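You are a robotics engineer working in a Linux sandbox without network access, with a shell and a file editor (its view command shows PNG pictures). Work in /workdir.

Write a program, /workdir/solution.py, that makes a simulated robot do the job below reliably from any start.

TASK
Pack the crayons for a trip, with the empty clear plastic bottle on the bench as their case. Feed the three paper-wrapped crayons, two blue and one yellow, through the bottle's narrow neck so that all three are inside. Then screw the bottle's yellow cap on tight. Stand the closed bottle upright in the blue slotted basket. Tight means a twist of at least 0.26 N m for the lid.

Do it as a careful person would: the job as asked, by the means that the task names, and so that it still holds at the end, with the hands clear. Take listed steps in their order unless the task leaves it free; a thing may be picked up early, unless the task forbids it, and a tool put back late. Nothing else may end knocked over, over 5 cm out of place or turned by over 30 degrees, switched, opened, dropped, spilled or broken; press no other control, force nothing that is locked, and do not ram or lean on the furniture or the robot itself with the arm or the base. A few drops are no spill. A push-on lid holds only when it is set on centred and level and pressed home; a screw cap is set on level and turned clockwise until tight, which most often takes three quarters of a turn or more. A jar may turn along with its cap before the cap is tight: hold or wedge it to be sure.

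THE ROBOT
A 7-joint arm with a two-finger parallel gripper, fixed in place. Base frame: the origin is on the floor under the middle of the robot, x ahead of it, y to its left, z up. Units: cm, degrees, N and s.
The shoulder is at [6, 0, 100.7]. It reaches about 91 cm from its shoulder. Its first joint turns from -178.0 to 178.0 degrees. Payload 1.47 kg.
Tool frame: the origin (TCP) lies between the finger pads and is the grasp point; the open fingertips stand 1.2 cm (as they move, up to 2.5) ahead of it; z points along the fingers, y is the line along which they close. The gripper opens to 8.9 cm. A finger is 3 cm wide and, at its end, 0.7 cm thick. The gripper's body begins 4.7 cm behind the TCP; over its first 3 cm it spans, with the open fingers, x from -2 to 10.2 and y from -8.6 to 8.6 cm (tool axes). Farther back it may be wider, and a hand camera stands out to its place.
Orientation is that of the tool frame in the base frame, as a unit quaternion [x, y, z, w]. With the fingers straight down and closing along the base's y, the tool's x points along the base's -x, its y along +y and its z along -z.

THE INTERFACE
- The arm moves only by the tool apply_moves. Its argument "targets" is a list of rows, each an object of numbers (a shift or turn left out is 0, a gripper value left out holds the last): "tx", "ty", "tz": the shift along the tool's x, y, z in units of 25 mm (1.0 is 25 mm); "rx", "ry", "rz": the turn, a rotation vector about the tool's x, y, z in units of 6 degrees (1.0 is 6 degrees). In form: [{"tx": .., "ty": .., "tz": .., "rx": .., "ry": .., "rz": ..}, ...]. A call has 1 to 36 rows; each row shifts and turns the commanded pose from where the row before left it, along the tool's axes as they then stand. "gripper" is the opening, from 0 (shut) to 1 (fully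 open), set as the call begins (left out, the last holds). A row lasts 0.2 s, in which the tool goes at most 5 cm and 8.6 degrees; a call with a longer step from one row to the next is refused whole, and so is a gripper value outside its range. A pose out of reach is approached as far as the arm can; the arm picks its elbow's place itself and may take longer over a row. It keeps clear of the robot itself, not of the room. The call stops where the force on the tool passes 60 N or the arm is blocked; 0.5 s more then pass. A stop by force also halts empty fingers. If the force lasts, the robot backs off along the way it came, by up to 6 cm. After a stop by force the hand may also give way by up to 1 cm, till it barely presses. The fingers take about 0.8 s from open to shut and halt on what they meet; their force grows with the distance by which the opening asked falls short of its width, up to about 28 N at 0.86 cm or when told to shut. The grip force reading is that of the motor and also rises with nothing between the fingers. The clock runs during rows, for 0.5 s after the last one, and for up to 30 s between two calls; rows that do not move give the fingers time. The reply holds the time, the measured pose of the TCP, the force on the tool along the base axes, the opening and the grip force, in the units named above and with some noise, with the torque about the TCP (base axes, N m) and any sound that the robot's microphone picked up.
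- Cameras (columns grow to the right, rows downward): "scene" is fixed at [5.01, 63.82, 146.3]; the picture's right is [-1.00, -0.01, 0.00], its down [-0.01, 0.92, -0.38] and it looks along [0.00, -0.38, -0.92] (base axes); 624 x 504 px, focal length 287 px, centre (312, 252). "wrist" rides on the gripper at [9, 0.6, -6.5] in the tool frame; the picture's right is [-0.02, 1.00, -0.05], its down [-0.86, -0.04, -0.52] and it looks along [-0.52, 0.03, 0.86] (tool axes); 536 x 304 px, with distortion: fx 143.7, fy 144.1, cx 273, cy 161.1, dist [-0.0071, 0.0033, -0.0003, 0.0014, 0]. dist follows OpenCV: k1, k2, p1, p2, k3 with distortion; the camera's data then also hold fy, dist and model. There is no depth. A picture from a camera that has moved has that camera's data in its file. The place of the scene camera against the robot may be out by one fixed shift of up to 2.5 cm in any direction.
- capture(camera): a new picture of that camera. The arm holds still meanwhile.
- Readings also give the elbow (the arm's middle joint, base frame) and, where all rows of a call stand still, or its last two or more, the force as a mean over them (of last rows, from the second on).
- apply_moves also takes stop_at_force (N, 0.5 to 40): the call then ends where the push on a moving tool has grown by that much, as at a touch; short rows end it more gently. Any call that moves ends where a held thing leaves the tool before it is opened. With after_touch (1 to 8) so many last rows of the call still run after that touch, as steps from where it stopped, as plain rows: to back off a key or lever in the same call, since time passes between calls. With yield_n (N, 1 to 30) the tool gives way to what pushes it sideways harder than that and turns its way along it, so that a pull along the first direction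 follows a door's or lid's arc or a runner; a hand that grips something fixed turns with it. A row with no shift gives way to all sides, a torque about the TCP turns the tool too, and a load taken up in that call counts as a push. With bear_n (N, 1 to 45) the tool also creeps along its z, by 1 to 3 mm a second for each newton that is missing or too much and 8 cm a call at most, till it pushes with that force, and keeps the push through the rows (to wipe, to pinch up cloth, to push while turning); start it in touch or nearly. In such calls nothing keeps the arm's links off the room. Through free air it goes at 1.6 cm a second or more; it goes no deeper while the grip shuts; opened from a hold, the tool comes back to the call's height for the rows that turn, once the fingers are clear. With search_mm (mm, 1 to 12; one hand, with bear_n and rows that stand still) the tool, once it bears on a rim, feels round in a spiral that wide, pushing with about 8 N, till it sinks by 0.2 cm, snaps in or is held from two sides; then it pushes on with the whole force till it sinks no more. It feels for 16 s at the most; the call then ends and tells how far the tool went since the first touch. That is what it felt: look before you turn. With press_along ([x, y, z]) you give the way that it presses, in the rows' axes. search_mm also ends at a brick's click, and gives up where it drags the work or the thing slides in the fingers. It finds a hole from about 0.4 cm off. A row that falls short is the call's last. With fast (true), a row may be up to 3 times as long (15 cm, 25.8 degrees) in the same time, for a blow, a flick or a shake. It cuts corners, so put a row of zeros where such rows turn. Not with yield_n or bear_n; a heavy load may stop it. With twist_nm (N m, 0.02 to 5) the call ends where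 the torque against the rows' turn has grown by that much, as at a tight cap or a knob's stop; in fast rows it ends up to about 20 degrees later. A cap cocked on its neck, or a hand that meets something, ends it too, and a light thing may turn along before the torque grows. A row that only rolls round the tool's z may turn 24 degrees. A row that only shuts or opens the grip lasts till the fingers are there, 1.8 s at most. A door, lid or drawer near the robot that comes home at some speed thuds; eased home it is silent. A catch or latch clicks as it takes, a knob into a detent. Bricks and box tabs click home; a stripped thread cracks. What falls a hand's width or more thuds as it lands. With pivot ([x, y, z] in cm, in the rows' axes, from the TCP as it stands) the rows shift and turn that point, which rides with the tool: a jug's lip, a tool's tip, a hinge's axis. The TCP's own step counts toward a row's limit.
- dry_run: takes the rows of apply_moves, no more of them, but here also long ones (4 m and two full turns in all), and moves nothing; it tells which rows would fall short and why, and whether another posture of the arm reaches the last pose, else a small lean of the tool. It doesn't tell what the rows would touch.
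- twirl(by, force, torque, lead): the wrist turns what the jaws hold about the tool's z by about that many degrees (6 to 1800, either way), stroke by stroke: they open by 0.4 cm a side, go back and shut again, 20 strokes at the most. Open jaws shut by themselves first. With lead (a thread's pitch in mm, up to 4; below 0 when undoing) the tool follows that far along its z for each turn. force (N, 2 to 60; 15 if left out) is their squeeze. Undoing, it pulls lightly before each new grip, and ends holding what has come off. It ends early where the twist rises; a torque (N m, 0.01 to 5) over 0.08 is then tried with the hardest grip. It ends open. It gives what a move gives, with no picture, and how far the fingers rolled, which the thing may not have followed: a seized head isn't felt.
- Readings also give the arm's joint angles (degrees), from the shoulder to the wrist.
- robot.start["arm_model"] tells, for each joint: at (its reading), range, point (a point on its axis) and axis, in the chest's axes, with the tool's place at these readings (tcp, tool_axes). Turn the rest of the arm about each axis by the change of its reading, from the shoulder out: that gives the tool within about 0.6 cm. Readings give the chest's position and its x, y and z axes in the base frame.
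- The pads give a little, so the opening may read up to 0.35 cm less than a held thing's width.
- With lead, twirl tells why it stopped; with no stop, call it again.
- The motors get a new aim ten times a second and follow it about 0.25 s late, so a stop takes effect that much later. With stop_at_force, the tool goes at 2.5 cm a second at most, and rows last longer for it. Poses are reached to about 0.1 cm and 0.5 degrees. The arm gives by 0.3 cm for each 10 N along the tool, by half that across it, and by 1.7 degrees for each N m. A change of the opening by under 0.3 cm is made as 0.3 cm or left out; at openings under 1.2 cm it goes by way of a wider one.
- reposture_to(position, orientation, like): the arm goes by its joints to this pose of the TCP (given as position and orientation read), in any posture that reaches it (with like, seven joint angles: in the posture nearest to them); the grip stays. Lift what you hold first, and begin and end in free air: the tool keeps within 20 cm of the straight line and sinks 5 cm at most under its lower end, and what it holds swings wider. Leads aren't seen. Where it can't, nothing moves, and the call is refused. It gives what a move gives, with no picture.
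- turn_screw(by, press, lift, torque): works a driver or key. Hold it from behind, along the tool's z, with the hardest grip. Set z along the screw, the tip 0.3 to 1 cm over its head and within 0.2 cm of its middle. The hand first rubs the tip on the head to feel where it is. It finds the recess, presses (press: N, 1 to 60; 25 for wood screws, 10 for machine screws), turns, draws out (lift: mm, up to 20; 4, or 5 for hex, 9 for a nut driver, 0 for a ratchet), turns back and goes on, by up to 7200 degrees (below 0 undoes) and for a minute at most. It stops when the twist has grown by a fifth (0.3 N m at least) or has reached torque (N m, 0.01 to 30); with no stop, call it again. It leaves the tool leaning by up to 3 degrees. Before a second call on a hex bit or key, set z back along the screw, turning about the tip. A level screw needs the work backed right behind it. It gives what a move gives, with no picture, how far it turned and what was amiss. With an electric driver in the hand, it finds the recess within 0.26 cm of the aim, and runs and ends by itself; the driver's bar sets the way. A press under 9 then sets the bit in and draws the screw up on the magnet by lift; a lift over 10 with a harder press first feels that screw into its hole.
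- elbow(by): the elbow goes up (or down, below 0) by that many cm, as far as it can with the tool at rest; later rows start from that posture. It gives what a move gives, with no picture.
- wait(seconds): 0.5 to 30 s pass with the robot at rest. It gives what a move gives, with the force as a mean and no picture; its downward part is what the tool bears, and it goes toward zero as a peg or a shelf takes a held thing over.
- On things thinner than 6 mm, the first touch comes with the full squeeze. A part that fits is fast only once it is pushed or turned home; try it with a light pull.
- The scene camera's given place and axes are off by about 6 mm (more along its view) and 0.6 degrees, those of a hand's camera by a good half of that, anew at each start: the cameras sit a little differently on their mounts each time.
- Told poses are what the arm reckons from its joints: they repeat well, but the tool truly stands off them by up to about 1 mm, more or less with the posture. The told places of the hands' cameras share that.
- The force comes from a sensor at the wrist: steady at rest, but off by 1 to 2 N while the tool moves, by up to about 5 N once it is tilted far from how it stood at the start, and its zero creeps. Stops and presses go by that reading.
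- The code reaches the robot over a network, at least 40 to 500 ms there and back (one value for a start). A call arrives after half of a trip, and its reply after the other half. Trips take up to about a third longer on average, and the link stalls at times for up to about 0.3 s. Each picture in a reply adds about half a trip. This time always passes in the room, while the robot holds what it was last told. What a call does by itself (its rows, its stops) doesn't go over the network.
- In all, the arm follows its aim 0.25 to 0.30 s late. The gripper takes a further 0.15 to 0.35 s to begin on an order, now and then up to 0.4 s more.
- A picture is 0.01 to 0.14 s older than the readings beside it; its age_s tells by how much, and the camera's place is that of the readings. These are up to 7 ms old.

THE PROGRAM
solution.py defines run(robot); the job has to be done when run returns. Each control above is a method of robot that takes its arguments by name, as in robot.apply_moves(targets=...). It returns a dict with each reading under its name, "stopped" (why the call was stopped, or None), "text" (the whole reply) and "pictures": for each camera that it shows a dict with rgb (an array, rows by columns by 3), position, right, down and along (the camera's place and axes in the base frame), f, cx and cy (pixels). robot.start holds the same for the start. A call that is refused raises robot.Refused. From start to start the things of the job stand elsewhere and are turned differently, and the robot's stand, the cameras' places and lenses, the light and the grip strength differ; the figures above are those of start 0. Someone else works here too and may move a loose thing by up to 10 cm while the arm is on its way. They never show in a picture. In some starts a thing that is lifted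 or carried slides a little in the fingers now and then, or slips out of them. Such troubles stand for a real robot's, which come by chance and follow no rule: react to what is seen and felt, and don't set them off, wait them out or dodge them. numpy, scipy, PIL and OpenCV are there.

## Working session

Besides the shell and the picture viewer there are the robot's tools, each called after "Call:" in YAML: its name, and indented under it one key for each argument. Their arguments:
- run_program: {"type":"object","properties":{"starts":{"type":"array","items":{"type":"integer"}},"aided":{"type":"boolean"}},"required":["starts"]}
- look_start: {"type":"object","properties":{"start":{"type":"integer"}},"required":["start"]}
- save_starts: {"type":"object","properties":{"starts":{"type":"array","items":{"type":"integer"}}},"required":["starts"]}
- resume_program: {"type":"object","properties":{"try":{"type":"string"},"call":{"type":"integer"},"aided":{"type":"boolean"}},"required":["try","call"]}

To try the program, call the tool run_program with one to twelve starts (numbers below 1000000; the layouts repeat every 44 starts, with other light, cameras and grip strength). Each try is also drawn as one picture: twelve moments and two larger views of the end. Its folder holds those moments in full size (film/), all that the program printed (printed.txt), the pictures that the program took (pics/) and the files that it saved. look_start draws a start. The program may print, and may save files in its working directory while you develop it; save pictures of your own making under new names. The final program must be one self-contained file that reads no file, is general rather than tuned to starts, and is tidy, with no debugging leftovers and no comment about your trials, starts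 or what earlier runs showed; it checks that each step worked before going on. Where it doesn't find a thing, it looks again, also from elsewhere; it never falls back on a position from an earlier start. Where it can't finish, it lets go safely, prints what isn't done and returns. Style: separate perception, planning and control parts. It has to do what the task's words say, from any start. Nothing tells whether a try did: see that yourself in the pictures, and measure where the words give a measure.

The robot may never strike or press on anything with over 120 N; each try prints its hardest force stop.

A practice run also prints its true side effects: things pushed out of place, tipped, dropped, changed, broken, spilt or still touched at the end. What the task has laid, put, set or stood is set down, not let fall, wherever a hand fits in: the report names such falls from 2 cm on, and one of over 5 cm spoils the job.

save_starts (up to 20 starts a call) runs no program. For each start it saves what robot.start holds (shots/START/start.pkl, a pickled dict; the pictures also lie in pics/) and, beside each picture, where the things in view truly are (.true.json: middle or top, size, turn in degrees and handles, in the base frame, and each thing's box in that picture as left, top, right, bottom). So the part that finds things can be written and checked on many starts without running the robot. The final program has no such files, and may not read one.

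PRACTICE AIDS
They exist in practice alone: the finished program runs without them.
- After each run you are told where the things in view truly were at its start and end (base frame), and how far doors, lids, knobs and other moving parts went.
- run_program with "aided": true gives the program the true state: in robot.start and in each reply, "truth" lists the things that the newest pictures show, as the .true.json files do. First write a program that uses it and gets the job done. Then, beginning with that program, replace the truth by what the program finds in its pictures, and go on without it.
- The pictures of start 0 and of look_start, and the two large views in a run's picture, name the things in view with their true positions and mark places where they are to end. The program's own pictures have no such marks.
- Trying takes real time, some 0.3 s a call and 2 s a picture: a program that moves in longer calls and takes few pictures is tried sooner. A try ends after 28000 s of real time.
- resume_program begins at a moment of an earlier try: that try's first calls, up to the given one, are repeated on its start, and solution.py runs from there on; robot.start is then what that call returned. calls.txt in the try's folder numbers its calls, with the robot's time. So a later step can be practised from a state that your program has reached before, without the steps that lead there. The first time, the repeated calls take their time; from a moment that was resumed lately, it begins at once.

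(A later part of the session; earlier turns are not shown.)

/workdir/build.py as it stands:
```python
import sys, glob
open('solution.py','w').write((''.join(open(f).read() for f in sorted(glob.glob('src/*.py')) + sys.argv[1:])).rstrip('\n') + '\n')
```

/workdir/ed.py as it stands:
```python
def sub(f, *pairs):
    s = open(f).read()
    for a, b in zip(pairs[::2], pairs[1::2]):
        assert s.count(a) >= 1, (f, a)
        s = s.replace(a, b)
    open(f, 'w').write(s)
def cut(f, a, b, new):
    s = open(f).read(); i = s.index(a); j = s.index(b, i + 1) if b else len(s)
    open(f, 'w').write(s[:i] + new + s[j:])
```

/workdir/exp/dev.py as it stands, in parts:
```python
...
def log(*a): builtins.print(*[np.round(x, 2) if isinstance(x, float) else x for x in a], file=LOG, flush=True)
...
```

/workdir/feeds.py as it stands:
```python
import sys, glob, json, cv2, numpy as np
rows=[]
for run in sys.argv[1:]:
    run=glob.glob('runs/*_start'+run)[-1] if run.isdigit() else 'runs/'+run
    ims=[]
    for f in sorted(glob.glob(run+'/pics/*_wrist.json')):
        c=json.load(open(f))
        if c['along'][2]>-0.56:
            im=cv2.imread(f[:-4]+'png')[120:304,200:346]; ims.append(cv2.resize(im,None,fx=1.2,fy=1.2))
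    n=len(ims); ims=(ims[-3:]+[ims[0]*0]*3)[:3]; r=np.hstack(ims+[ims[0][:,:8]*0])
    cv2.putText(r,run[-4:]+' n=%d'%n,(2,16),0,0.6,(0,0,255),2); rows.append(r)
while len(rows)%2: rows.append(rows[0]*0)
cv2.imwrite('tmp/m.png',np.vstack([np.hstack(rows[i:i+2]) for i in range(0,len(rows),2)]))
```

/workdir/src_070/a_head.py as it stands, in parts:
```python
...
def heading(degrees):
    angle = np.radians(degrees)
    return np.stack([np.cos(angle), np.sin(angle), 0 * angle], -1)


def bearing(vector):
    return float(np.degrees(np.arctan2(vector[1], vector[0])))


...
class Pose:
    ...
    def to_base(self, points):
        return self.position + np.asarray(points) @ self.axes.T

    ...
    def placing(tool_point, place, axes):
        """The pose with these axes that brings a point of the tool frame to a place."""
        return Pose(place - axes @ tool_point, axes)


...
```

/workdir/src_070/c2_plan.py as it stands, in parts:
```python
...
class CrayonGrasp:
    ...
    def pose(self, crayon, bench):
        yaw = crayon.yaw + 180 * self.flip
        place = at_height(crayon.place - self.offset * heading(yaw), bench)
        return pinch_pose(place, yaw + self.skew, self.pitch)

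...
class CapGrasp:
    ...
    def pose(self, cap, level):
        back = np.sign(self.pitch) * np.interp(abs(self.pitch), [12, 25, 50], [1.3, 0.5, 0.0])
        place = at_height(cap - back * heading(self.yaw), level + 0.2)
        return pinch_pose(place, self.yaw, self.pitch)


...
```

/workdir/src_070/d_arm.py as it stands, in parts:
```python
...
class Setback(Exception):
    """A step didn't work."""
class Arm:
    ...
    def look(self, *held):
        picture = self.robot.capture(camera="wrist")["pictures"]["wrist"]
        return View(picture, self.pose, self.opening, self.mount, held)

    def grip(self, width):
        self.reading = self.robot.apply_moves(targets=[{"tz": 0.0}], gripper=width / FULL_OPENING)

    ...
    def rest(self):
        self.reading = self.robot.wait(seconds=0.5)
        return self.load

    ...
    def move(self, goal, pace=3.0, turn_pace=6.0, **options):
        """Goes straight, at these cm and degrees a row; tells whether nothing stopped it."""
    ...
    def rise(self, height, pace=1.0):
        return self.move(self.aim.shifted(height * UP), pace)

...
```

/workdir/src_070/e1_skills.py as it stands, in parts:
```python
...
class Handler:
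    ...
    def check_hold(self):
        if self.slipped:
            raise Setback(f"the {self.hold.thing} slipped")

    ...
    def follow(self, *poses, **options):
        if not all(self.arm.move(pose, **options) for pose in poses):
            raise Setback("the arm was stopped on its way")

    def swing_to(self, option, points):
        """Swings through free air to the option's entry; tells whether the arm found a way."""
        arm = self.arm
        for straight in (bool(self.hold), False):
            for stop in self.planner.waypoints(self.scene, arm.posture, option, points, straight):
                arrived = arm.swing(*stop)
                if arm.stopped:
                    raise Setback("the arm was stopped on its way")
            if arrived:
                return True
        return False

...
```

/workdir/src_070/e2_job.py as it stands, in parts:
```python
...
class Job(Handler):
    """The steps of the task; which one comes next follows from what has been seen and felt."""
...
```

Call:
run_program:
  starts: [1041,1017,1013]
  aided: true

```text
start 1041: the program ran to its end; ended at 666 s after 359 calls; force stops 0; side effects: crayon on the floor; crayon on the floor; crayon was dropped, not set down; picture: runs/073_start1041/film.png
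truly, at the start (base frame, cm): crayon middle [15.9, 69.8, 76.3], turned 74.0 degrees; bottle top [36.7, 28.0, 76.3], turned 178.0 degrees; crayon middle [22.3, 41.2, 76.3], turned 117.0 degrees; water bottle middle [36.7, 28.0, 86.5], turned 178.0 degrees; waste basket middle [59.3, 31.6, 86.4], turned 52.0 degrees
truly, at the end (base frame, cm): bottle top [36.7, 28.0, 76.3], turned 178.0 degrees; crayon middle [26.0, 52.3, 76.3], turned -61.0 degrees; water bottle middle [36.7, 28.0, 86.5], turned 178.0 degrees; green basket's bag middle [30.7, 81.2, 89.7]; green basket's bag drawstring middle [30.9, 82.1, 90.0]; waste basket middle [30.9, 81.2, 86.4], turned 40.0 degrees; orange peel middle [30.8, 81.1, 83.9], turned 111.0 degrees; wad of stained kitchen paper middle [31.0, 81.3, 79.8], turned 125.0 degrees; outer folded bag strip middle [45.2, 64.5, 77.0], its own corners [[33.2, 62.2, 75.9], [41.0, 53.0, 75.9], [49.2, 60.0, 75.9], [41.4, 69.1, 75.9]], 37% lying open; bin bag roll middle [46.7, 65.8, 77.8], turned -50.0 degrees; inner folded bag strip middle [46.7, 65.8, 77.5], its own corners [[41.4, 69.2, 75.9], [49.2, 60.0, 75.9], [50.9, 61.4, 76.0], [43.1, 70.5, 76.0]], 15% lying open

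start 1017: the program ran to its end; ended at 328 s after 194 calls; force stops 0; side effects: crayon on the floor; crayon on the floor; crayon on the floor; picture: runs/073_start1017/film.png
truly, at the start (base frame, cm): crayon middle [39.6, 13.9, 76.8], turned -60.0 degrees; bottle top [37.7, 2.1, 76.8], turned -95.0 degrees; crayon middle [47.4, 50.8, 76.8], turned 66.0 degrees; crayon middle [52.3, 28.7, 76.8], turned -97.0 degrees; water bottle middle [37.7, 2.1, 87.1], turned -95.0 degrees; green basket's bag middle [70.7, 43.1, 90.3]; green basket's bag drawstring middle [71.4, 43.7, 90.6]; lid middle [50.3, 1.1, 77.1], turned 53.0 degrees
truly, at the end (base frame, cm): bottle top [37.7, 2.1, 76.8], turned -95.0 degrees; water bottle middle [37.7, 2.1, 87.1], turned -95.0 degrees; waste basket middle [67.3, -11.7, 87.0], turned -9.0 degrees; paper ball middle [74.5, -29.4, 78.5], turned -53.0 degrees; lid middle [50.3, 1.1, 77.1], turned 53.0 degrees
truly, parts that move: spray bottle trigger turns from 0 (shut) to 20 (open) degrees: -0 at the start, -0 to -0 on the way, -0 at the end

start 1013: the program ran to its end; ended at 688 s after 377 calls; force stops 0; side effects: crayon on the floor; crayon on the floor; picture: runs/073_start1013/film.png
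truly, at the start (base frame, cm): crayon middle [16.5, 40.0, 75.7], turned 126.0 degrees; bottle top [38.1, 34.0, 75.7], turned 140.0 degrees; crayon middle [4.9, 55.4, 75.7], turned -87.0 degrees; crayon middle [39.2, 46.1, 75.7], turned 13.0 degrees; water bottle middle [38.1, 34.0, 86.0], turned 140.0 degrees; green basket's bag middle [24.2, 83.1, 89.2]; green basket's bag drawstring middle [24.3, 83.9, 89.5]; lid middle [40.4, 41.6, 76.0], turned 19.0 degrees
truly, at the end (base frame, cm): bottle top [38.1, 34.0, 75.7], turned 140.0 degrees; crayon middle [18.4, 56.7, 80.0], turned -69.0 degrees; water bottle middle [38.1, 34.0, 86.0], turned 140.0 degrees; lid middle [40.4, 41.6, 76.0], turned 19.0 degrees; paper ball middle [43.3, 53.0, 77.5], turned 11.0 degrees; waste basket middle [59.0, 39.6, 85.9], turned 51.0 degrees; outer folded bag strip middle [40.7, 68.4, 76.5], its own corners [[29.2, 64.5, 75.4], [38.1, 56.5, 75.4], [45.3, 64.4, 75.4], [36.4, 72.5, 75.4]], 37% lying open
truly, parts that move: light switch rocker turns from -7 (shut) to 7 (open) degrees: 7 at the start, 7 to 7 on the way, 7 at the end
```

```bash
cd /workdir && python3 build.py && cmp solution.py solution_070.py; for t in 0 25 50; do echo -n "tilt $t: "; grep -h "^DROP $t " runs/073_*/log.txt | cut -d' ' -f3- | tr '\n' ' '; echo; done
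```

```text
tilt 0: [10.6] [10.0] [3.3] [7.6] [43.1, 6.6] [57.3] [26.3] [10.1] [6.0, 10.7] [] [7.0] [14.9] 
tilt 25: [4.1] [6.8] [2.6] [0.3] [0.3] [16.1] [10.0] [9.9] [8.9] [8.8] [0.3] 
tilt 50: [10.7] [7.6] [25.2, 11.0] [5.6, 7.5] [55.5] [0.8] [5.9] [3.9] [5.8] [5.1] 
```

```bash
cd /workdir && python3 - <<'E'
from ed import *
sub('src/e1_skills.py',
'''        if not all(self.arm.move(pose, **options) for pose in poses):
''','''        if not all(self.arm.move(pose, **options) for pose in poses):
            self.check_hold()
''',
'''                if arm.stopped:
''','''                if arm.stopped:
                    self.check_hold()
''')
E
cat exp/drop.py exp/faults.py exp/skip.py | cut -c1-220
```

```text
class Dropper(Job):
    """practice only: lets things fall to get states for the recovery"""
    def slip(self, thing):
        if self.drops[thing] <= 0: return
        self.drops[thing] -= 1
        arm = self.arm; rng = np.random.default_rng(int(arm.reading['time'] * 10))
        arm.rise(rng.uniform(6, 18), 2.0)
        side = heading(bearing(self.shoulder - arm.pose.position) + rng.uniform(-100, 100)) * rng.choice([0, 3, 6])
        arm.move(arm.aim.shifted(7 * UP + side), 2.0, gripper=(arm.opening + 0.6) / FULL_OPENING)
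        arm.grip(0)
        arm.look()
        log('NOTE dropped', thing, [(t['centre'], t['tilt']) for t in SPY.truth if t['name'] == {'cap': 'lid', 'bottle': 'water bottle'}[thing]])
        raise Setback('injected')
    def set_cap_on(self): self.slip('cap'); super().set_cap_on()
    def stow(self): self.slip('bottle'); super().stow()

class Faulty(Dropper):
    upturned = False
    def turn_cap_over(self):
        self.drops['cap'] = 0
        return super().turn_cap_over()
    def topple(self, key):
        if self.drops[key] <= 0: return
        self.drops[key] -= 1
        arm, scene = self.arm, self.scene; rng = np.random.default_rng(int(arm.reading['time'] * 10))
        yaws = rng.permutation(YAWS)
        def room(y):
            return min(max([0, *scene.bare[flat_distance(scene.bare, scene.ring + d * heading(y)) < 1, 3]]) for d in (14, 20))
        y = max(yaws, key=lambda y: min(room(y), 4))
        arm.rise(2.0)
        foot = arm.aim.to_base(self.hold.foot)
        arm.move(Pose.placing(self.hold.foot, foot, Rotation.from_rotvec(24 * heading(y + 90), degrees=True).as_matrix() @ arm.aim.axes), 1.0, 3.0)
        arm.grip(8.0); arm.rise(4); arm.rest(); arm.grip(0); arm.look(); self.site = None
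        log('NOTE toppled', [(t['centre'], t['tilt']) for t in SPY.truth if t['name'] == 'water bottle'])
        raise Setback('injected')
    def stow(self): self.topple('capped'); super().stow()
    def pick_cap(self):
        if self.drops['open'] > 0:
            self.pick_bottle()
            if self.hold: self.topple('open')
            return
        super().pick_cap()
    def follow(self, *poses, **o):
        if o.get('stop_at_force') == 6.0 and self.drops['basket'] > 0:
            self.drops['basket'] -= 1; arm = self.arm
            arm.grip(6.0); arm.rest(); arm.grip(0); arm.look(); self.site = None
            log('NOTE into basket', [(t['centre'], t['tilt']) for t in SPY.truth if t['name'] == 'water bottle'], self.scene.basket.foot)
            raise Setback('injected')
        super().follow(*poses, **o)
MOST_SETBACKS = 9
def _run(robot):
    job = Faulty(robot); k = int(robot.start['pictures']['wrist']['f'] * 1000) % 3
    job.drops = {'cap': 3, 'bottle': 0, 'open': k == 0, 'capped': k > 0, 'basket': 1}
    job.do()

def _run(robot):
    job = Job(robot); job.unpacked = []; job.do()
```

```bash
cd /workdir && cat > exp/lean.py <<'E'

class Leaner(Faulty):
    def follow(self, *poses, **o):
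        Job.follow(self, *poses, **o)
        if o.get('stop_at_force') == 6.0 and self.drops['basket'] > 0:
            self.drops['basket'] -= 1; arm = self.arm; y = np.random.default_rng(int(arm.reading['time'] * 10)).uniform(-70, 70) + bearing(self.shoulder - arm.pose.position)
            foot = arm.aim.to_base(self.hold.foot)
            arm.move(Pose.placing(self.hold.foot, foot, Rotation.from_rotvec(17 * heading(y + 90), degrees=True).as_matrix() @ arm.aim.axes), 1.0, 3.0, stop_at_force=8)
            arm.grip(7.0); arm.rise(6); arm.rest(); arm.grip(0); arm.look(); self.site = None
            log('NOTE leaned', [(t['centre'], t['tilt']) for t in SPY.truth if t['name'] == 'water bottle'], self.scene.basket.foot)
            raise Setback('injected')
Faulty = Leaner
E
python3 build.py exp/dev.py exp/hooks.py exp/drop.py exp/faults.py exp/lean.py; python3 feeds.py 5040 5041 5042 5044 5047 5048 5049
```

```text
(no output)
```

View /workdir/tmp/m.png

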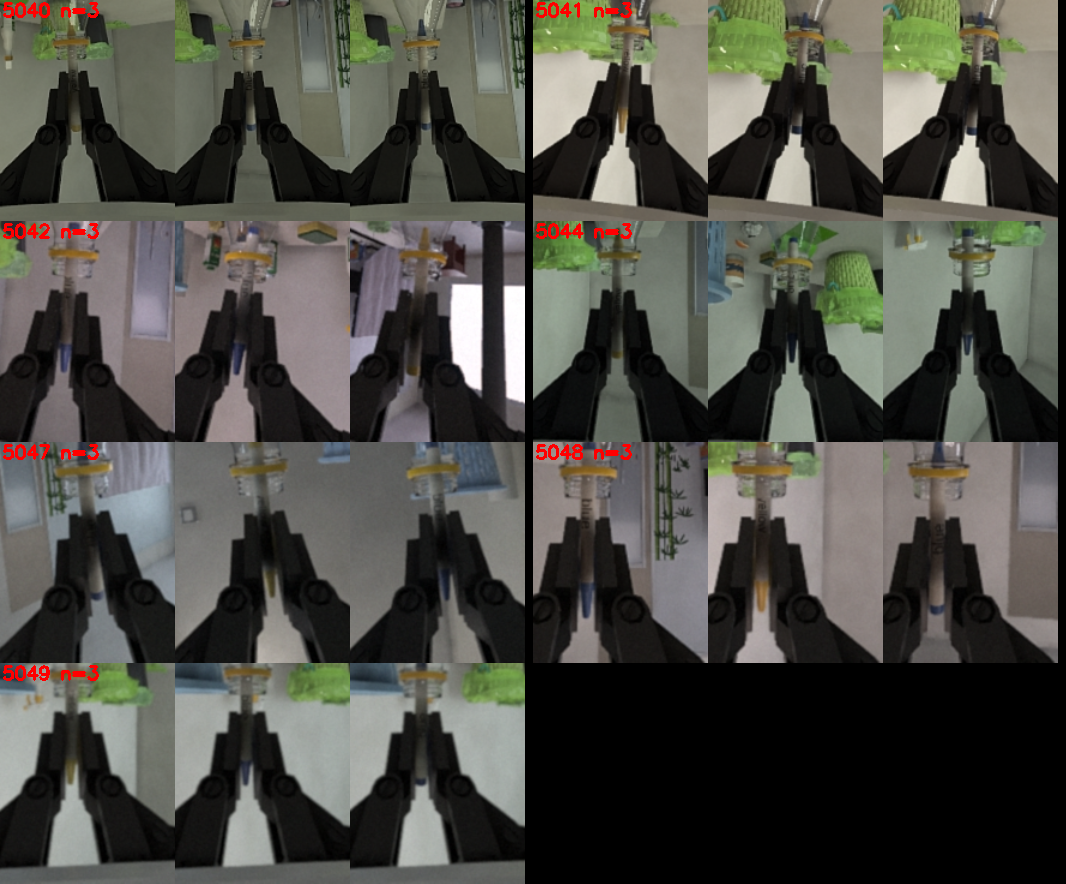

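Call:
run_program:
  starts: [1043,1045,1013,1052,1020]
  aided: true

```text
start 1043: the program ran to its end; ended at 859 s after 530 calls; force stops 0; side effects: none; picture: runs/074_start1043/film.png
truly, at the start (base frame, cm): crayon middle [32.2, 42.8, 75.8], turned 53.0 degrees; bottle top [22.9, 36.4, 75.8], turned 139.0 degrees; crayon middle [5.2, 57.6, 75.8], turned -13.0 degrees; crayon middle [14.0, 61.4, 75.8], turned -39.0 degrees; water bottle middle [22.9, 36.4, 86.0], turned 139.0 degrees
truly, at the end (base frame, cm): crayon middle [58.1, 28.7, 80.6], turned -132.0 degrees; crayon middle [57.1, 28.8, 80.5], turned -163.0 degrees; crayon middle [57.5, 30.2, 80.7], turned 28.0 degrees; water bottle middle [56.8, 27.9, 86.6], turned 73.0 degrees; lid middle [55.7, 24.7, 96.4], turned 140.0 degrees; waste basket middle [58.1, 31.7, 85.9], turned 58.0 degrees; paper ball middle [76.0, 23.3, 77.4], turned 29.0 degrees; paper ball middle [50.3, 50.0, 77.5], turned -62.0 degrees; orange peel middle [84.3, 30.0, 76.0], turned -175.0 degrees
Trying again: injected.
Trying again: injected.
Trying again: injected.
Trying again: the bottle has no clear way to the basket.
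Trying again: the bottle has no clear way to the basket.
Trying again: the hand has no clear way to a free spot.
Trying again: the hand has no clear way to a free spot.
Trying again: the hand has no clear way to a free spot.
Trying again: the hand has no clear way to a free spot.
Giving up: the hand has no clear way to a free spot.
Not done: the closed bottle isn't seen to stand in the basket.

start 1045: the program ran to its end; ended at 1523 s after 952 calls; force stops 0; side effects: bottle/cap was dropped, not set down; picture: runs/074_start1045/film.png
truly, at the start (base frame, cm): crayon middle [25.3, 34.7, 77.1], turned -51.0 degrees; bottle top [45.1, 23.2, 77.1], turned -147.0 degrees; crayon middle [31.5, 38.1, 77.1], turned 112.0 degrees; crayon middle [10.6, 49.3, 77.1], turned -156.0 degrees; water bottle middle [45.1, 23.2, 87.4], turned -147.0 degrees
truly, at the end (base frame, cm): crayon middle [55.8, 28.6, 82.0], turned -4.0 degrees; crayon middle [54.9, 29.1, 81.9], turned 147.0 degrees; crayon middle [55.9, 29.4, 82.3], turned 179.0 degrees; water bottle middle [53.7, 29.5, 87.9], turned -147.0 degrees; blue waste basket top [57.7, 30.1, 77.1], turned 16.0 degrees; lid middle [50.4, 29.4, 97.7], turned 89.0 degrees; waste basket middle [57.7, 30.1, 87.2], turned 16.0 degrees; paper ball middle [48.7, 44.7, 78.8], turned -59.0 degrees; paper ball middle [71.1, 46.4, 79.0], turned 40.0 degrees; orange peel middle [56.3, 54.2, 77.4], turned 31.0 degrees; paper ball middle [76.0, 21.6, 78.8], turned 14.0 degrees; orange peel middle [77.7, 29.0, 77.3], turned 166.0 degrees; paper cup middle [65.8, 60.9, 82.1], turned 98.0 degrees; outer folded bag strip middle [46.0, 60.8, 77.9], its own corners [[34.0, 58.7, 76.7], [41.5, 49.4, 76.7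], [49.8, 56.2, 76.8], [42.3, 65.5, 76.8]], 37% lying open; bin bag roll middle [47.5, 62.0, 78.6], turned -51.0 degrees; inner folded bag strip middle [47.5, 62.0, 78.4], its own corners [[42.3, 65.5, 76.8], [49.9, 56.2, 76.8], [51.6, 57.6, 76.8], [44.0, 66.9, 76.8]], 15% lying open
truly, parts that move: spray bottle trigger turns from 0 (shut) to 20 (open) degrees: -0 at the start, -0 to -0 on the way, -0 at the end
Trying again: injected.
Trying again: injected.
Trying again: injected.
Trying again: the cap isn't to be seen.
Trying again: the cap isn't to be seen.
Trying again: the cap isn't to be seen.
Trying again: the cap isn't to be seen.
Trying again: the cap didn't sink over the neck.
Trying again: the cap didn't sink over the neck.
Giving up: injected.
Not done: the closed bottle isn't seen to stand in the basket.

start 1013: the program ran to its end; ended at 907 s after 543 calls; force stops 0; side effects: bottle/cap was dropped, not set down; picture: runs/074_start1013/film.png
truly, at the start (base frame, cm): crayon middle [16.5, 40.0, 75.7], turned 126.0 degrees; bottle top [38.1, 34.0, 75.7], turned 140.0 degrees; crayon middle [4.9, 55.4, 75.7], turned -87.0 degrees; crayon middle [39.2, 46.1, 75.7], turned 13.0 degrees; water bottle middle [38.1, 34.0, 86.0], turned 140.0 degrees; green basket's bag middle [24.2, 83.1, 89.2]; green basket's bag drawstring middle [24.3, 83.9, 89.5]; lid middle [40.4, 41.6, 76.0], turned 19.0 degrees
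truly, at the end (base frame, cm): crayon middle [56.1, 40.0, 80.6], turned -149.0 degrees; crayon middle [55.3, 40.5, 80.6], turned -148.0 degrees; crayon middle [56.1, 39.2, 80.3], turned 81.0 degrees; water bottle middle [54.7, 38.9, 86.6], turned 1.0 degrees; lid middle [51.4, 38.2, 96.3], turned 89.0 degrees; waste basket middle [58.7, 39.7, 85.9], turned 50.0 degrees; paper ball middle [43.3, 53.0, 77.5], turned 11.0 degrees; paper ball middle [71.6, 28.6, 77.2], turned 3.0 degrees; orange peel middle [58.9, 61.5, 76.0], turned 70.0 degrees; outer folded bag strip middle [40.7, 68.4, 76.5], its own corners [[29.2, 64.5, 75.4], [38.1, 56.5, 75.4], [45.3, 64.4, 75.4], [36.4, 72.5, 75.4]], 37% lying open; bin bag roll middle [42.1, 69.9, 77.2], turned -42.0 degrees; inner folded bag strip middle [42.1, 69.8, 77.0], its own corners [[36.4, 72.5, 75.4], [45.3, 64.5, 75.4], [46.7, 66.1, 75.5], [37.8, 74.1, 75.5]], 15% lying open
truly, parts that move: light switch rocker turns from -7 (shut) to 7 (open) degrees: 7 at the start, 7 to 7 on the way, 7 at the end
Trying again: injected.
Trying again: injected.
Trying again: injected.
Trying again: the bottle has no clear way to the basket.
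Trying again: the bottle has no clear way to the basket.
Trying again: the hand has no clear way to a free spot.
Trying again: the hand has no clear way to a free spot.
Trying again: the hand has no clear way to a free spot.
Trying again: the hand has no clear way to a free spot.
Giving up: the hand has no clear way to a free spot.
Not done: the closed bottle isn't seen to stand in the basket.

start 1052: the program ran to its end; ended at 1137 s after 707 calls; force stops 0; side effects: bottle/cap was dropped, not set down; picture: runs/074_start1052/film.png
truly, at the start (base frame, cm): crayon middle [40.3, 24.3, 75.5], turned -129.0 degrees; bottle top [50.1, 32.4, 75.5], turned 66.0 degrees; crayon middle [38.8, 51.8, 75.5], turned 75.0 degrees; crayon middle [44.8, 14.1, 75.5], turned 166.0 degrees; water bottle middle [50.1, 32.4, 85.8], turned 66.0 degrees
truly, at the end (base frame, cm): crayon middle [59.6, -11.1, 80.0], turned 159.0 degrees; bottle top [59.3, -12.0, 75.9], turned -177.0 degrees; crayon middle [58.4, -11.9, 79.9], turned 86.0 degrees; crayon middle [58.7, -11.1, 79.9], turned 38.0 degrees; water bottle middle [59.3, -12.0, 86.2], turned -177.0 degrees; lid middle [59.3, -12.0, 96.5], turned -176.0 degrees; waste basket middle [60.5, -12.7, 85.6], turned -16.0 degrees; paper ball middle [69.0, -25.4, 77.2], turned -75.0 degrees; paper ball middle [67.0, 6.6, 77.5], turned -31.0 degrees; paper ball middle [80.3, -5.3, 77.4], turned -76.0 degrees; orange peel middle [71.8, -31.6, 75.8], turned 166.0 degrees; lid middle [93.9, -13.4, 86.7], turned 53.0 degrees; kitchen roll middle [92.6, -27.7, 87.4], turned 18.0 degrees
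Trying again: the crayon slipped.
Trying again: the fingers missed the crayon.
Trying again: injected.
Trying again: injected.
Trying again: injected.
Trying again: injected.
Done; the cap took a twist of at least 0.38 N m.

start 1020: the program ran to its end; ended at 1090 s after 592 calls; force stops 0; side effects: bottle/cap was dropped, not set down; picture: runs/074_start1020/film.png
truly, at the start (base frame, cm): crayon middle [37.4, 61.0, 75.5], turned 144.0 degrees; bottle top [40.1, 18.7, 75.5], turned -78.0 degrees; crayon middle [37.3, 36.2, 75.5], turned 133.0 degrees; crayon middle [57.1, 33.3, 75.5], turned 76.0 degrees; water bottle middle [40.1, 18.7, 85.7], turned -78.0 degrees; waste basket middle [65.1, -5.0, 85.6], turned 1.0 degrees; lid middle [50.2, 4.0, 75.7], turned -45.0 degrees
truly, at the end (base frame, cm): crayon middle [61.6, -7.3, 80.1], turned 66.0 degrees; bottle top [63.6, -7.0, 76.6], turned 40.0 degrees; crayon middle [61.6, -6.2, 80.5], turned -157.0 degrees; crayon middle [62.2, -6.8, 80.5], turned -158.0 degrees; water bottle middle [60.4, -8.0, 86.3], turned 40.0 degrees; blue waste basket top [64.0, -6.1, 75.5], turned 7.0 degrees; lid middle [57.2, -8.9, 96.1], turned -82.0 degrees; waste basket middle [64.0, -6.1, 85.6], turned 7.0 degrees; paper ball middle [74.4, -22.2, 76.9], turned -45.0 degrees; paper ball middle [65.4, 14.9, 77.2], turned -103.0 degrees; orange peel middle [86.3, -20.0, 75.6], turned 147.0 degrees
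Trying again: injected.
Trying again: injected.
Trying again: injected.
Trying again: injected.
Trying again: injected.
Trying again: the bottle has no clear way to the basket.
Trying again: the bottle has no clear way to the basket.
Trying again: the hand has no clear way to a free spot.
Trying again: the hand has no clear way to a free spot.
Giving up: the hand has no clear way to a free spot.
Not done: the closed bottle isn't seen to stand in the basket.
```

```bash
cd /workdir && python3 build.py; for r in runs/074_*; do echo "== $r"; grep -E "NOTE|END|Error" $r/log.txt | cut -c1-110 | tr '\n' ';'; echo; done
```

```text
== runs/074_start1013
NOTE dropped cap [];NOTE upturned True;NOTE toppled [([33.0, 47.2, 78.4], 90)];NOTE fallen;NOTE leaned [([54.7, 38.9, 86.6], 19)] [58.86 39.77 75.35];END [] True 0.38 False 10;
== runs/074_start1020
NOTE dropped cap [([47.8, 3.7, 75.7], 0)];NOTE dropped cap [([46.1, 5.4, 75.7], 0)];NOTE dropped cap [([45.4, 6.4, 75.7], 0)];NOTE toppled [([45.3, 29.3, 78.2], 90)];NOTE fallen;NOTE leaned [([60.5, -7.9, 86.3], 19)] [65.27 -4.88 75.07];END [] True 0.32 False 10;
== runs/074_start1043
NOTE toppled [([27.0, 50.7, 78.5], 90)];NOTE fallen;NOTE dropped cap [];NOTE upturned False;NOTE upturned True;NOTE leaned [([56.7, 27.9, 86.6], 19)] [58.08 32.88 75.42];END [] True 0.46 False 10;
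== runs/074_start1045
NOTE toppled [([53.8, 15.1, 79.8], 90)];NOTE fallen;NOTE dropped cap [([42.4, 30.4, 77.4], 0)];NOTE dropped cap [([44.1, 32.0, 78.3], 90)];NOTE upturned False;NOTE upturned True;NOTE upturned True;NOTE leaned [([53.7, 29.5, 87.9], 19)] [59.13 29.37 76.71];END [] True 0.3 False 10;
== runs/074_start1052
NOTE dropped cap [([46.8, -1.7, 75.8], 0)];NOTE dropped cap [([51.0, -3.0, 75.8], 180)];NOTE upturned False;NOTE upturned True;NOTE toppled [([47.3, 31.8, 78.2], 90)];NOTE fallen;NOTE leaned [([57.9, -9.6, 86.3], 19)] [ 60.81 -13.14  75.09];NOTE bottle moved [ 59.2  -12.    95.27];END [] True 0.38 True 6;
```

```bash
cd /workdir && ls && wc -l src/*.py solution.py && diff solution.py solution_070.py
```

```text
bt.py
build.py
data.py
ed.py
exp
feeds.py
lg.py
lint.py
mont.py
pics
runs
shots
shots.py
showmap.py
slides.py
sm.py
solution.py
solution_070.py
src
src_060
src_069
src_070
start0
tmp
truth.py
   131 src/a_head.py
   112 src/b1_view.py
   349 src/b2_find.py
   142 src/b3_map.py
    71 src/c1_kin.py
   341 src/c2_plan.py
   148 src/d_arm.py
   274 src/e1_skills.py
   366 src/e2_job.py
  1934 solution.py
  3868 total
1348d1347
<             self.check_hold()
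1358d1356
<                     self.check_hold()
```

```bash
cd /workdir && cat src/e2_job.py
```

```text
# ======================================================================================
# The job
# ======================================================================================

CRAYON_COLOURS = ["blue", "blue", "yellow"]
TIGHT, AMPLE_TWIST = 0.26, 0.32
# Stages of tightening: the push, the twist that is sought, and the stroke in degrees.
FINGERTIP_STAGES = [(57.0, 0.46, 70.0), (57.0, 0.38, 25.0), (57.0, 0.32, 20.0), (57.0, 0.28, 20.0)]
GRIPPED_STAGES = [(push, 0.38, 25.0) for push in (24.0, 32.0, 40.0, 48.0, 56.0)]
MOST_STEPS, MOST_SETBACKS = 100, 14


class Job(Handler):
    """The steps of the task; which one comes next follows from what has been seen and felt."""

    def __init__(self, robot):
        super().__init__(robot)
        self.unpacked = list(CRAYON_COLOURS)
        self.doubtful_crayons, self.twists = [], []

    @property
    def twist(self):
        return max(self.twists, default=0.0)

    @property
    def stowed(self):
        return (self.capped and not self.hold and self.scene.bottle_in_basket
                and not self.scene.bottle_leans)

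    # ---- The crayons ----

    def next_crayon(self):
        """The likeliest crayon on the bench that is still missed or else is plain to see."""
        def credit(seen):
            return seen.score - 0.12 * sum(agree(seen, other) for other in self.doubtful_crayons)

        wanted = [seen for seen in self.scene.crayons
                  if seen.colour in self.unpacked or credit(seen) > SURE]
        return max(wanted, key=credit, default=None)

    def pick_crayon(self):
        """Looks at a crayon from close by, feels for the bench beside it and pinches it."""
        scene, arm, crayon = self.scene, self.arm, self.next_crayon()
        if crayon is None:
            raise Setback("a crayon isn't to be seen")
        others = [seen for seen in scene.crayons if seen is not crayon]
        grasp = self.approach(replace(scene, crayons=others), CRAYON_GRASPS, (crayon, scene.bench),
                              CRAYON_OPENING + 0.6, "a crayon")
        if grasp is None:
            return
        scene.crayons = others
        self.doubtful_crayons.append(crayon)
        found = [seen for seen in find_crayons(arm.look(), scene.bench, crayon.place)
                 if agree(seen, crayon)]
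        if not found:
            raise Setback("a crayon isn't where it was")
        crayon = replace(found[0], yaw=crayon.yaw + line_angle(found[0].yaw - crayon.yaw))
        arm.move(grasp.pose(crayon, scene.bench + 0.9), 1.0, gripper=CRAYON_OPENING / FULL_OPENING)
        self.feel_bench()
        ends = grasp.ends(crayon, scene.bench)
        self.take("crayon", grasp.final, at_height(ends.mean(0), scene.bench), ends, crayon.colour)
        self.doubtful_crayons.pop()
        if crayon.colour not in self.unpacked:
            self.unpacked.append(crayon.colour)

    def feel_bench(self):
        touched = self.arm.touch_down(2.0)
        level = self.arm.pose.to_base(hand_points(CRAYON_OPENING))[:, 2].min()
        if not touched or level > self.scene.bench + HEIGHT_ERROR:
            raise Setback("the fingers didn't get down to the bench")
        self.felt_bench = level
        self.scene.set_bench(level)

    def feed_crayon(self):
        """Turns the crayon upright over the neck, sinks it in as far as it can and lets go."""
        scene, arm, ends = self.scene, self.arm, self.hold.body
        options = [Option(feeding_poses(ends, scene.mouth, yaw), label=yaw) for yaw in YAWS]
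        yaw = self.carry_to(replace(scene, ring=None), options, "the bottle").label
        if not self.sight_bottle():
            return
        above, aligned, inside = feeding_poses(ends, scene.mouth, yaw)
        for aside in (0.0, 0.6, -0.6):
            self.follow(aligned, aligned.shifted(aside * heading(yaw)), pace=1.0, turn_pace=5.0)
            self.check_hold()
            if not arm.touch_down(aligned.position[2] - inside.position[2], pace=0.3):
                break
        else:
            raise Setback("a crayon didn't go down the neck")
        if not ring_shows(arm.look(), scene.ring):
            raise Setback("the bottle isn't under the crayon")
        arm.grip(2.2)
        self.count_crayon_in()
        self.follow(aligned, above, pace=1.0, turn_pace=5.0)

    def count_crayon_in(self):
        """Notes that a crayon has gone down the neck; after the last, the bench is searched."""
        self.unpacked.remove(self.hold.colour)
        self.hold = None
        self.must_look = not self.unpacked

    # ---- The cap ----

    def pick_cap(self):
        """Looks at the cap from close by and pinches it; one that lies upturned is turned over."""
        scene, arm = self.scene, self.arm
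        if scene.cap is None:
            raise Setback("the cap isn't to be seen")
        grasp = self.approach(replace(scene, cap=None), CAP_GRASPS, (scene.cap, scene.bench),
                              CAP_OPENING, "the cap")
        if grasp is None:
            return
        view, expected = arm.look(), scene.cap
        scene.cap = cap = best_place(find_caps(view, scene.bench, expected))
        if cap is None or flat_distance(cap, expected) > 1.5:
            return
        upturned = shows_hollow(view, cap, scene.bench)
        if upturned and self.turn_cap_over():
            return
        arm.settle(grasp.pose(cap, scene.bench + 1.6))
        arm.touch_down(1.6, pace=0.3)
        foot = at_height(cap, scene.bench)
        self.take("cap", grasp.final and not upturned, foot, [foot])
        scene.cap = None

    def turn_cap_over(self):
        """Turns the cap over where it lies; tells whether there is room to try that."""
        scene, points = self.scene, hand_points(CAP_OPENING)
        option = self.choose(replace(scene, cap=None), cap_rolls(scene.cap, scene.bench), points)
        if option is None or option.cost > RISKY:
            return False
        self.go_to(option, points)
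        if self.tip_cap(*option.label[:2]):
            self.tip_cap(*option.label[2:])
        return True

    def tip_cap(self, pinch, rest):
        """Takes the cap in one pose and leaves it in the other; tells whether it came along."""
        def come_down(pose):
            arm.move(pose.shifted(2.0 * UP), pace=1.0, turn_pace=4.0)
            arm.settle(pose.shifted(1.6 * UP))
            arm.touch_down(1.8, pace=0.3)

        arm = self.arm
        come_down(pinch)
        arm.grip(0.0)
        if arm.grips("cap") and arm.rise(2.0, 0.3):
            come_down(rest)
        came_along = arm.grips("cap")
        arm.release(CAP_OPENING)
        arm.rise(2.0, 0.3)
        return came_along

    def set_cap_on(self):
        """Sets the cap over the neck and runs it down its thread."""
        scene, arm, hold = self.scene, self.arm, self.hold
        yaw = bearing(scene.ring - self.shoulder) + WOUND_BACK

        def pose(ahead, height, lean=0.0):
            edge = scene.mouth + (CAP_BORE + ahead) * heading(yaw) + height * UP
            return Pose.placing(hold.foot + [CAP_BORE, 0, 0], edge, hand_axes(yaw, -lean))

        self.carry_to(replace(scene, ring=None), [Option([pose(0, 5.5), pose(0, 0)])], "the neck")
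        if not self.sight_bottle():
            return
        arm.settle(pose(0.6, 0.8))
        self.check_hold()
        arm.tare()
        met = arm.touch_down(2.2, force=1.5, pace=0.12)
        self.check_hold()
        if not met:
            raise Setback("the cap didn't meet the neck")
        hold.foot[2] = arm.pose.to_tool(scene.mouth)[2]
        # The fit is too close to aim for: the cap's lowered edge hooks the neck and centres it.
        self.follow(pose(0.6, 0.3), pose(0.7, 0.3, 18), pose(0.7, -0.3, 18), pose(-0.4, -0.3, 18),
                    pose(-0.4, -0.3), pose(0, -0.3), pace=0.15, turn_pace=2.0)
        met = arm.touch_down(1.8, pace=0.12)
        self.check_hold()
        if not met or scene.mouth[2] - arm.pose.to_base(hold.foot)[2] < SEATED:
            raise Setback("the cap didn't sink over the neck")
        self.hold, self.cap_top = None, scene.mouth[2] + CAP_CROWN
        for push in (7.0, 8.0, 9.0):
            arm.press(scene.ring, push)
            arm.spin(100.0, 12.0, twist_nm=TIGHT)
        arm.press(scene.ring, 2.0)
        self.leave_bottle()

    def wind_back(self, height):
        """Readies the wrist for a long turn, with the fingertips this far above the cap's top."""
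        arm, top = self.arm, at_height(self.scene.ring, self.cap_top)
        arm.spin(-(arm.posture[6] + WOUND_BACK), 22.0)
        arm.settle(pinch_pose(top + height * UP, bearing(top - self.shoulder) + WOUND_BACK, 0.0))
        arm.tare()

    def pinch_cap(self):
        """Takes hold of the cap where it is on the bottle, over nearly all its height."""
        self.arm.grip(CAP_OPENING)
        self.wind_back(0.5)
        if self.arm.touch_down(CAP_HEIGHT + 0.3, pace=0.3):
            raise Setback("the fingers caught on the cap")
        foot = at_height(self.scene.ring, self.cap_top - CAP_HEIGHT)
        self.take("cap", True, foot, [foot])

    def tighten_by_top(self):
        """Turns the cap with shut fingertips that bear down, so the bench holds the bottle back.

        A cap that is felt to sit too high for that is taken off, to be set on anew.
        """
        arm = self.arm
        if not self.go_over_bottle():
            return
        arm.grip(0.0)
        self.wind_back(1.4)
        if not arm.touch_down(2.0):
            raise Setback("the fingers didn't meet the cap")
        self.cap_top = arm.pose.position[2] - FINGER_REACH
        on_thread = self.cap_top - self.scene.mouth[2] < CAP_HEIGHT - SEATED
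        if on_thread:
            self.bear_and_turn(FINGERTIP_STAGES)
        arm.rise(1.0, 0.3)
        if not on_thread:
            self.pinch_cap()
            self.cap_top = None

    def tighten_by_side(self):
        """Fingers that slip on the cap's top may do better round its side."""
        if self.go_over_bottle():
            self.pinch_cap()
            self.hold = None
            self.bear_and_turn(GRIPPED_STAGES)
            self.leave_bottle()

    def bear_and_turn(self, stages):
        """Tries pushes and twists in turn until a twist is met twice; notes the most it felt."""
        arm, ring, twist = self.arm, self.scene.ring, 0.0
        lowest, opening = arm.pose.position[2] - 0.45, arm.opening
        for push, goal, stroke in stages:
            met = 0
            for _ in range(2):
                if arm.press(ring, push, lowest) and abs(arm.opening - opening) < 0.3:
                    arm.spin(stroke, 3.5, twist_nm=goal - np.clip(arm.rest()[1], -0.05, 0.05))
                    twist = max(twist, goal if arm.twisted else arm.load[1])
                    met += arm.twisted
            if met == 2 or arm.pose.position[2] < lowest or abs(arm.opening - opening) > 0.3:
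                break
        arm.press(ring, 2.0)
        self.twists.append(twist)

    # ---- The basket ----

    def sight_basket(self, *held):
        """Measures the basket anew; tells whether it is about where it was thought to be."""
        scene, expected = self.scene, self.scene.basket.foot
        scene.basket = find_basket([self.arm.look(*held)], scene.bench, expected)
        return scene.basket is not None and flat_distance(scene.basket.foot, expected) < 1.2

    def stow(self):
        """Lifts the closed bottle over the basket's rim and stands it on the basket's floor."""
        scene, arm, hold = self.scene, self.arm, self.hold
        if scene.basket is None:
            raise Setback("the basket isn't to be seen")
        paths = stow_paths(scene, self.shoulder, arm.aim, hold.foot)
        around = replace(scene, ring=None, basket=None)
        option = self.planner.choose_path(around, paths, arm.posture, hold.points)
        if option is None:
            raise Setback("the bottle has no clear way to the basket")
        lifted, over, inside = option.label
        if self.site:
            self.follow(arm.aim.shifted(2.0 * UP), pace=0.6)
        self.follow(lifted, pace=2.0)
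        self.site = None
        self.follow(over, pace=2.0)
        if not self.sight_basket(hold.body):
            return
        self.site = Option([inside.shifted(1.5 * UP)], way_in=[over, inside.shifted(1.5 * UP)])
        self.follow(inside, pace=1.5, stop_at_force=6.0)
        if not arm.touch_down(3.0):
            raise Setback("the bottle didn't meet the basket's floor")
        self.check_hold()
        scene.ring = arm.pose.to_base(hold.foot) + (scene.ring[2] - scene.bench) * UP
        self.leave_bottle()
        self.withdraw()
        arm.grip(FULL_OPENING)
        self.sight_bottle()
        self.sight_basket()
        if not self.stowed:
            raise Setback("the bottle isn't seen to stand in the basket")

    # ---- The whole ----

    def next_step(self):
        """The step that the state of the job calls for, or None when all is done."""
        scene, hold = self.scene, self.hold
        if hold:
            uses = {"crayon": self.feed_crayon, "cap": self.set_cap_on, "bottle": self.stow}
            return uses[hold.thing] if hold.final else self.lay_down
        if self.must_look:
            return self.survey
        if scene.fallen_bottle:
            return self.pick_fallen_bottle
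        if scene.ring is None:
            raise Setback("the bottle isn't to be seen")
        if not self.capped:
            if self.unpacked or self.next_crayon():
                return self.pick_crayon
            handy = FIRM_REACH[0] < flat_distance(scene.ring, self.shoulder) < FIRM_REACH[1]
            stays = handy or self.bottle_moves > MOST_BOTTLE_MOVES
            return self.pick_cap if stays else self.pick_bottle
        ways = (self.tighten_by_top, self.tighten_by_top, self.tighten_by_side)[len(self.twists):]
        if self.twist < AMPLE_TWIST and ways:
            return ways[0]
        if scene.basket is None:
            raise Setback("the basket isn't to be seen")
        return None if self.stowed else self.pick_bottle

    def recover(self):
        """After a setback: a hold gets a second try; else the thing is put down and sought anew."""
        arm, hold = self.arm, self.hold
        self.setbacks += 1
        if self.site:
            self.planner.failed_poses.append(self.site.poses[-1])
        if hold and arm.opening > 0.4:
            hold.failures += 1
            hold.final &= hold.failures < 2 and not self.slipped
            hold.width = arm.opening
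        elif hold:
            self.note_loss()
            arm.rise(HOVER, 0.3)
        self.must_look = not (self.hold and hold.final)

    def note_loss(self):
        """A crayon that slid out in the neck is packed; a lost bottle is sought under the hand."""
        scene, pose, hold = self.scene, self.arm.pose, self.hold
        if hold.thing == "crayon" and flat_distance(pose.to_base(hold.body[1]), scene.ring) < 2:
            self.count_crayon_in()
        elif hold.thing == "bottle":
            scene.ring = at_height(pose.position, scene.ring[2])
        self.hold = None

    def undone(self):
        """The parts of the job that aren't done."""
        parts = {f"crayons not in the bottle: {', '.join(self.unpacked)}": not self.unpacked,
                 "the cap isn't on the bottle": self.capped,
                 f"the cap wasn't felt to take {TIGHT} N m": self.twist >= TIGHT,
                 "the closed bottle isn't seen to stand in the basket": self.stowed}
        return [part for part, done in parts.items() if not done]

    def do(self):
        for _ in range(MOST_STEPS):
            try:
                step = self.next_step()
                if step is None:
                    break
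                step()
            except Setback as setback:
                self.recover()
                giving_up = self.setbacks > MOST_SETBACKS
                print(f"{'Giving up' if giving_up else 'Trying again'}: {setback}.")
                if giving_up:
                    break
        self.let_go()
        print(f"Not done: {'; '.join(self.undone())}." if self.undone() else
              f"Done; the cap took a twist of at least {self.twist:.2f} N m.")


def run(robot):
    Job(robot).do()
```

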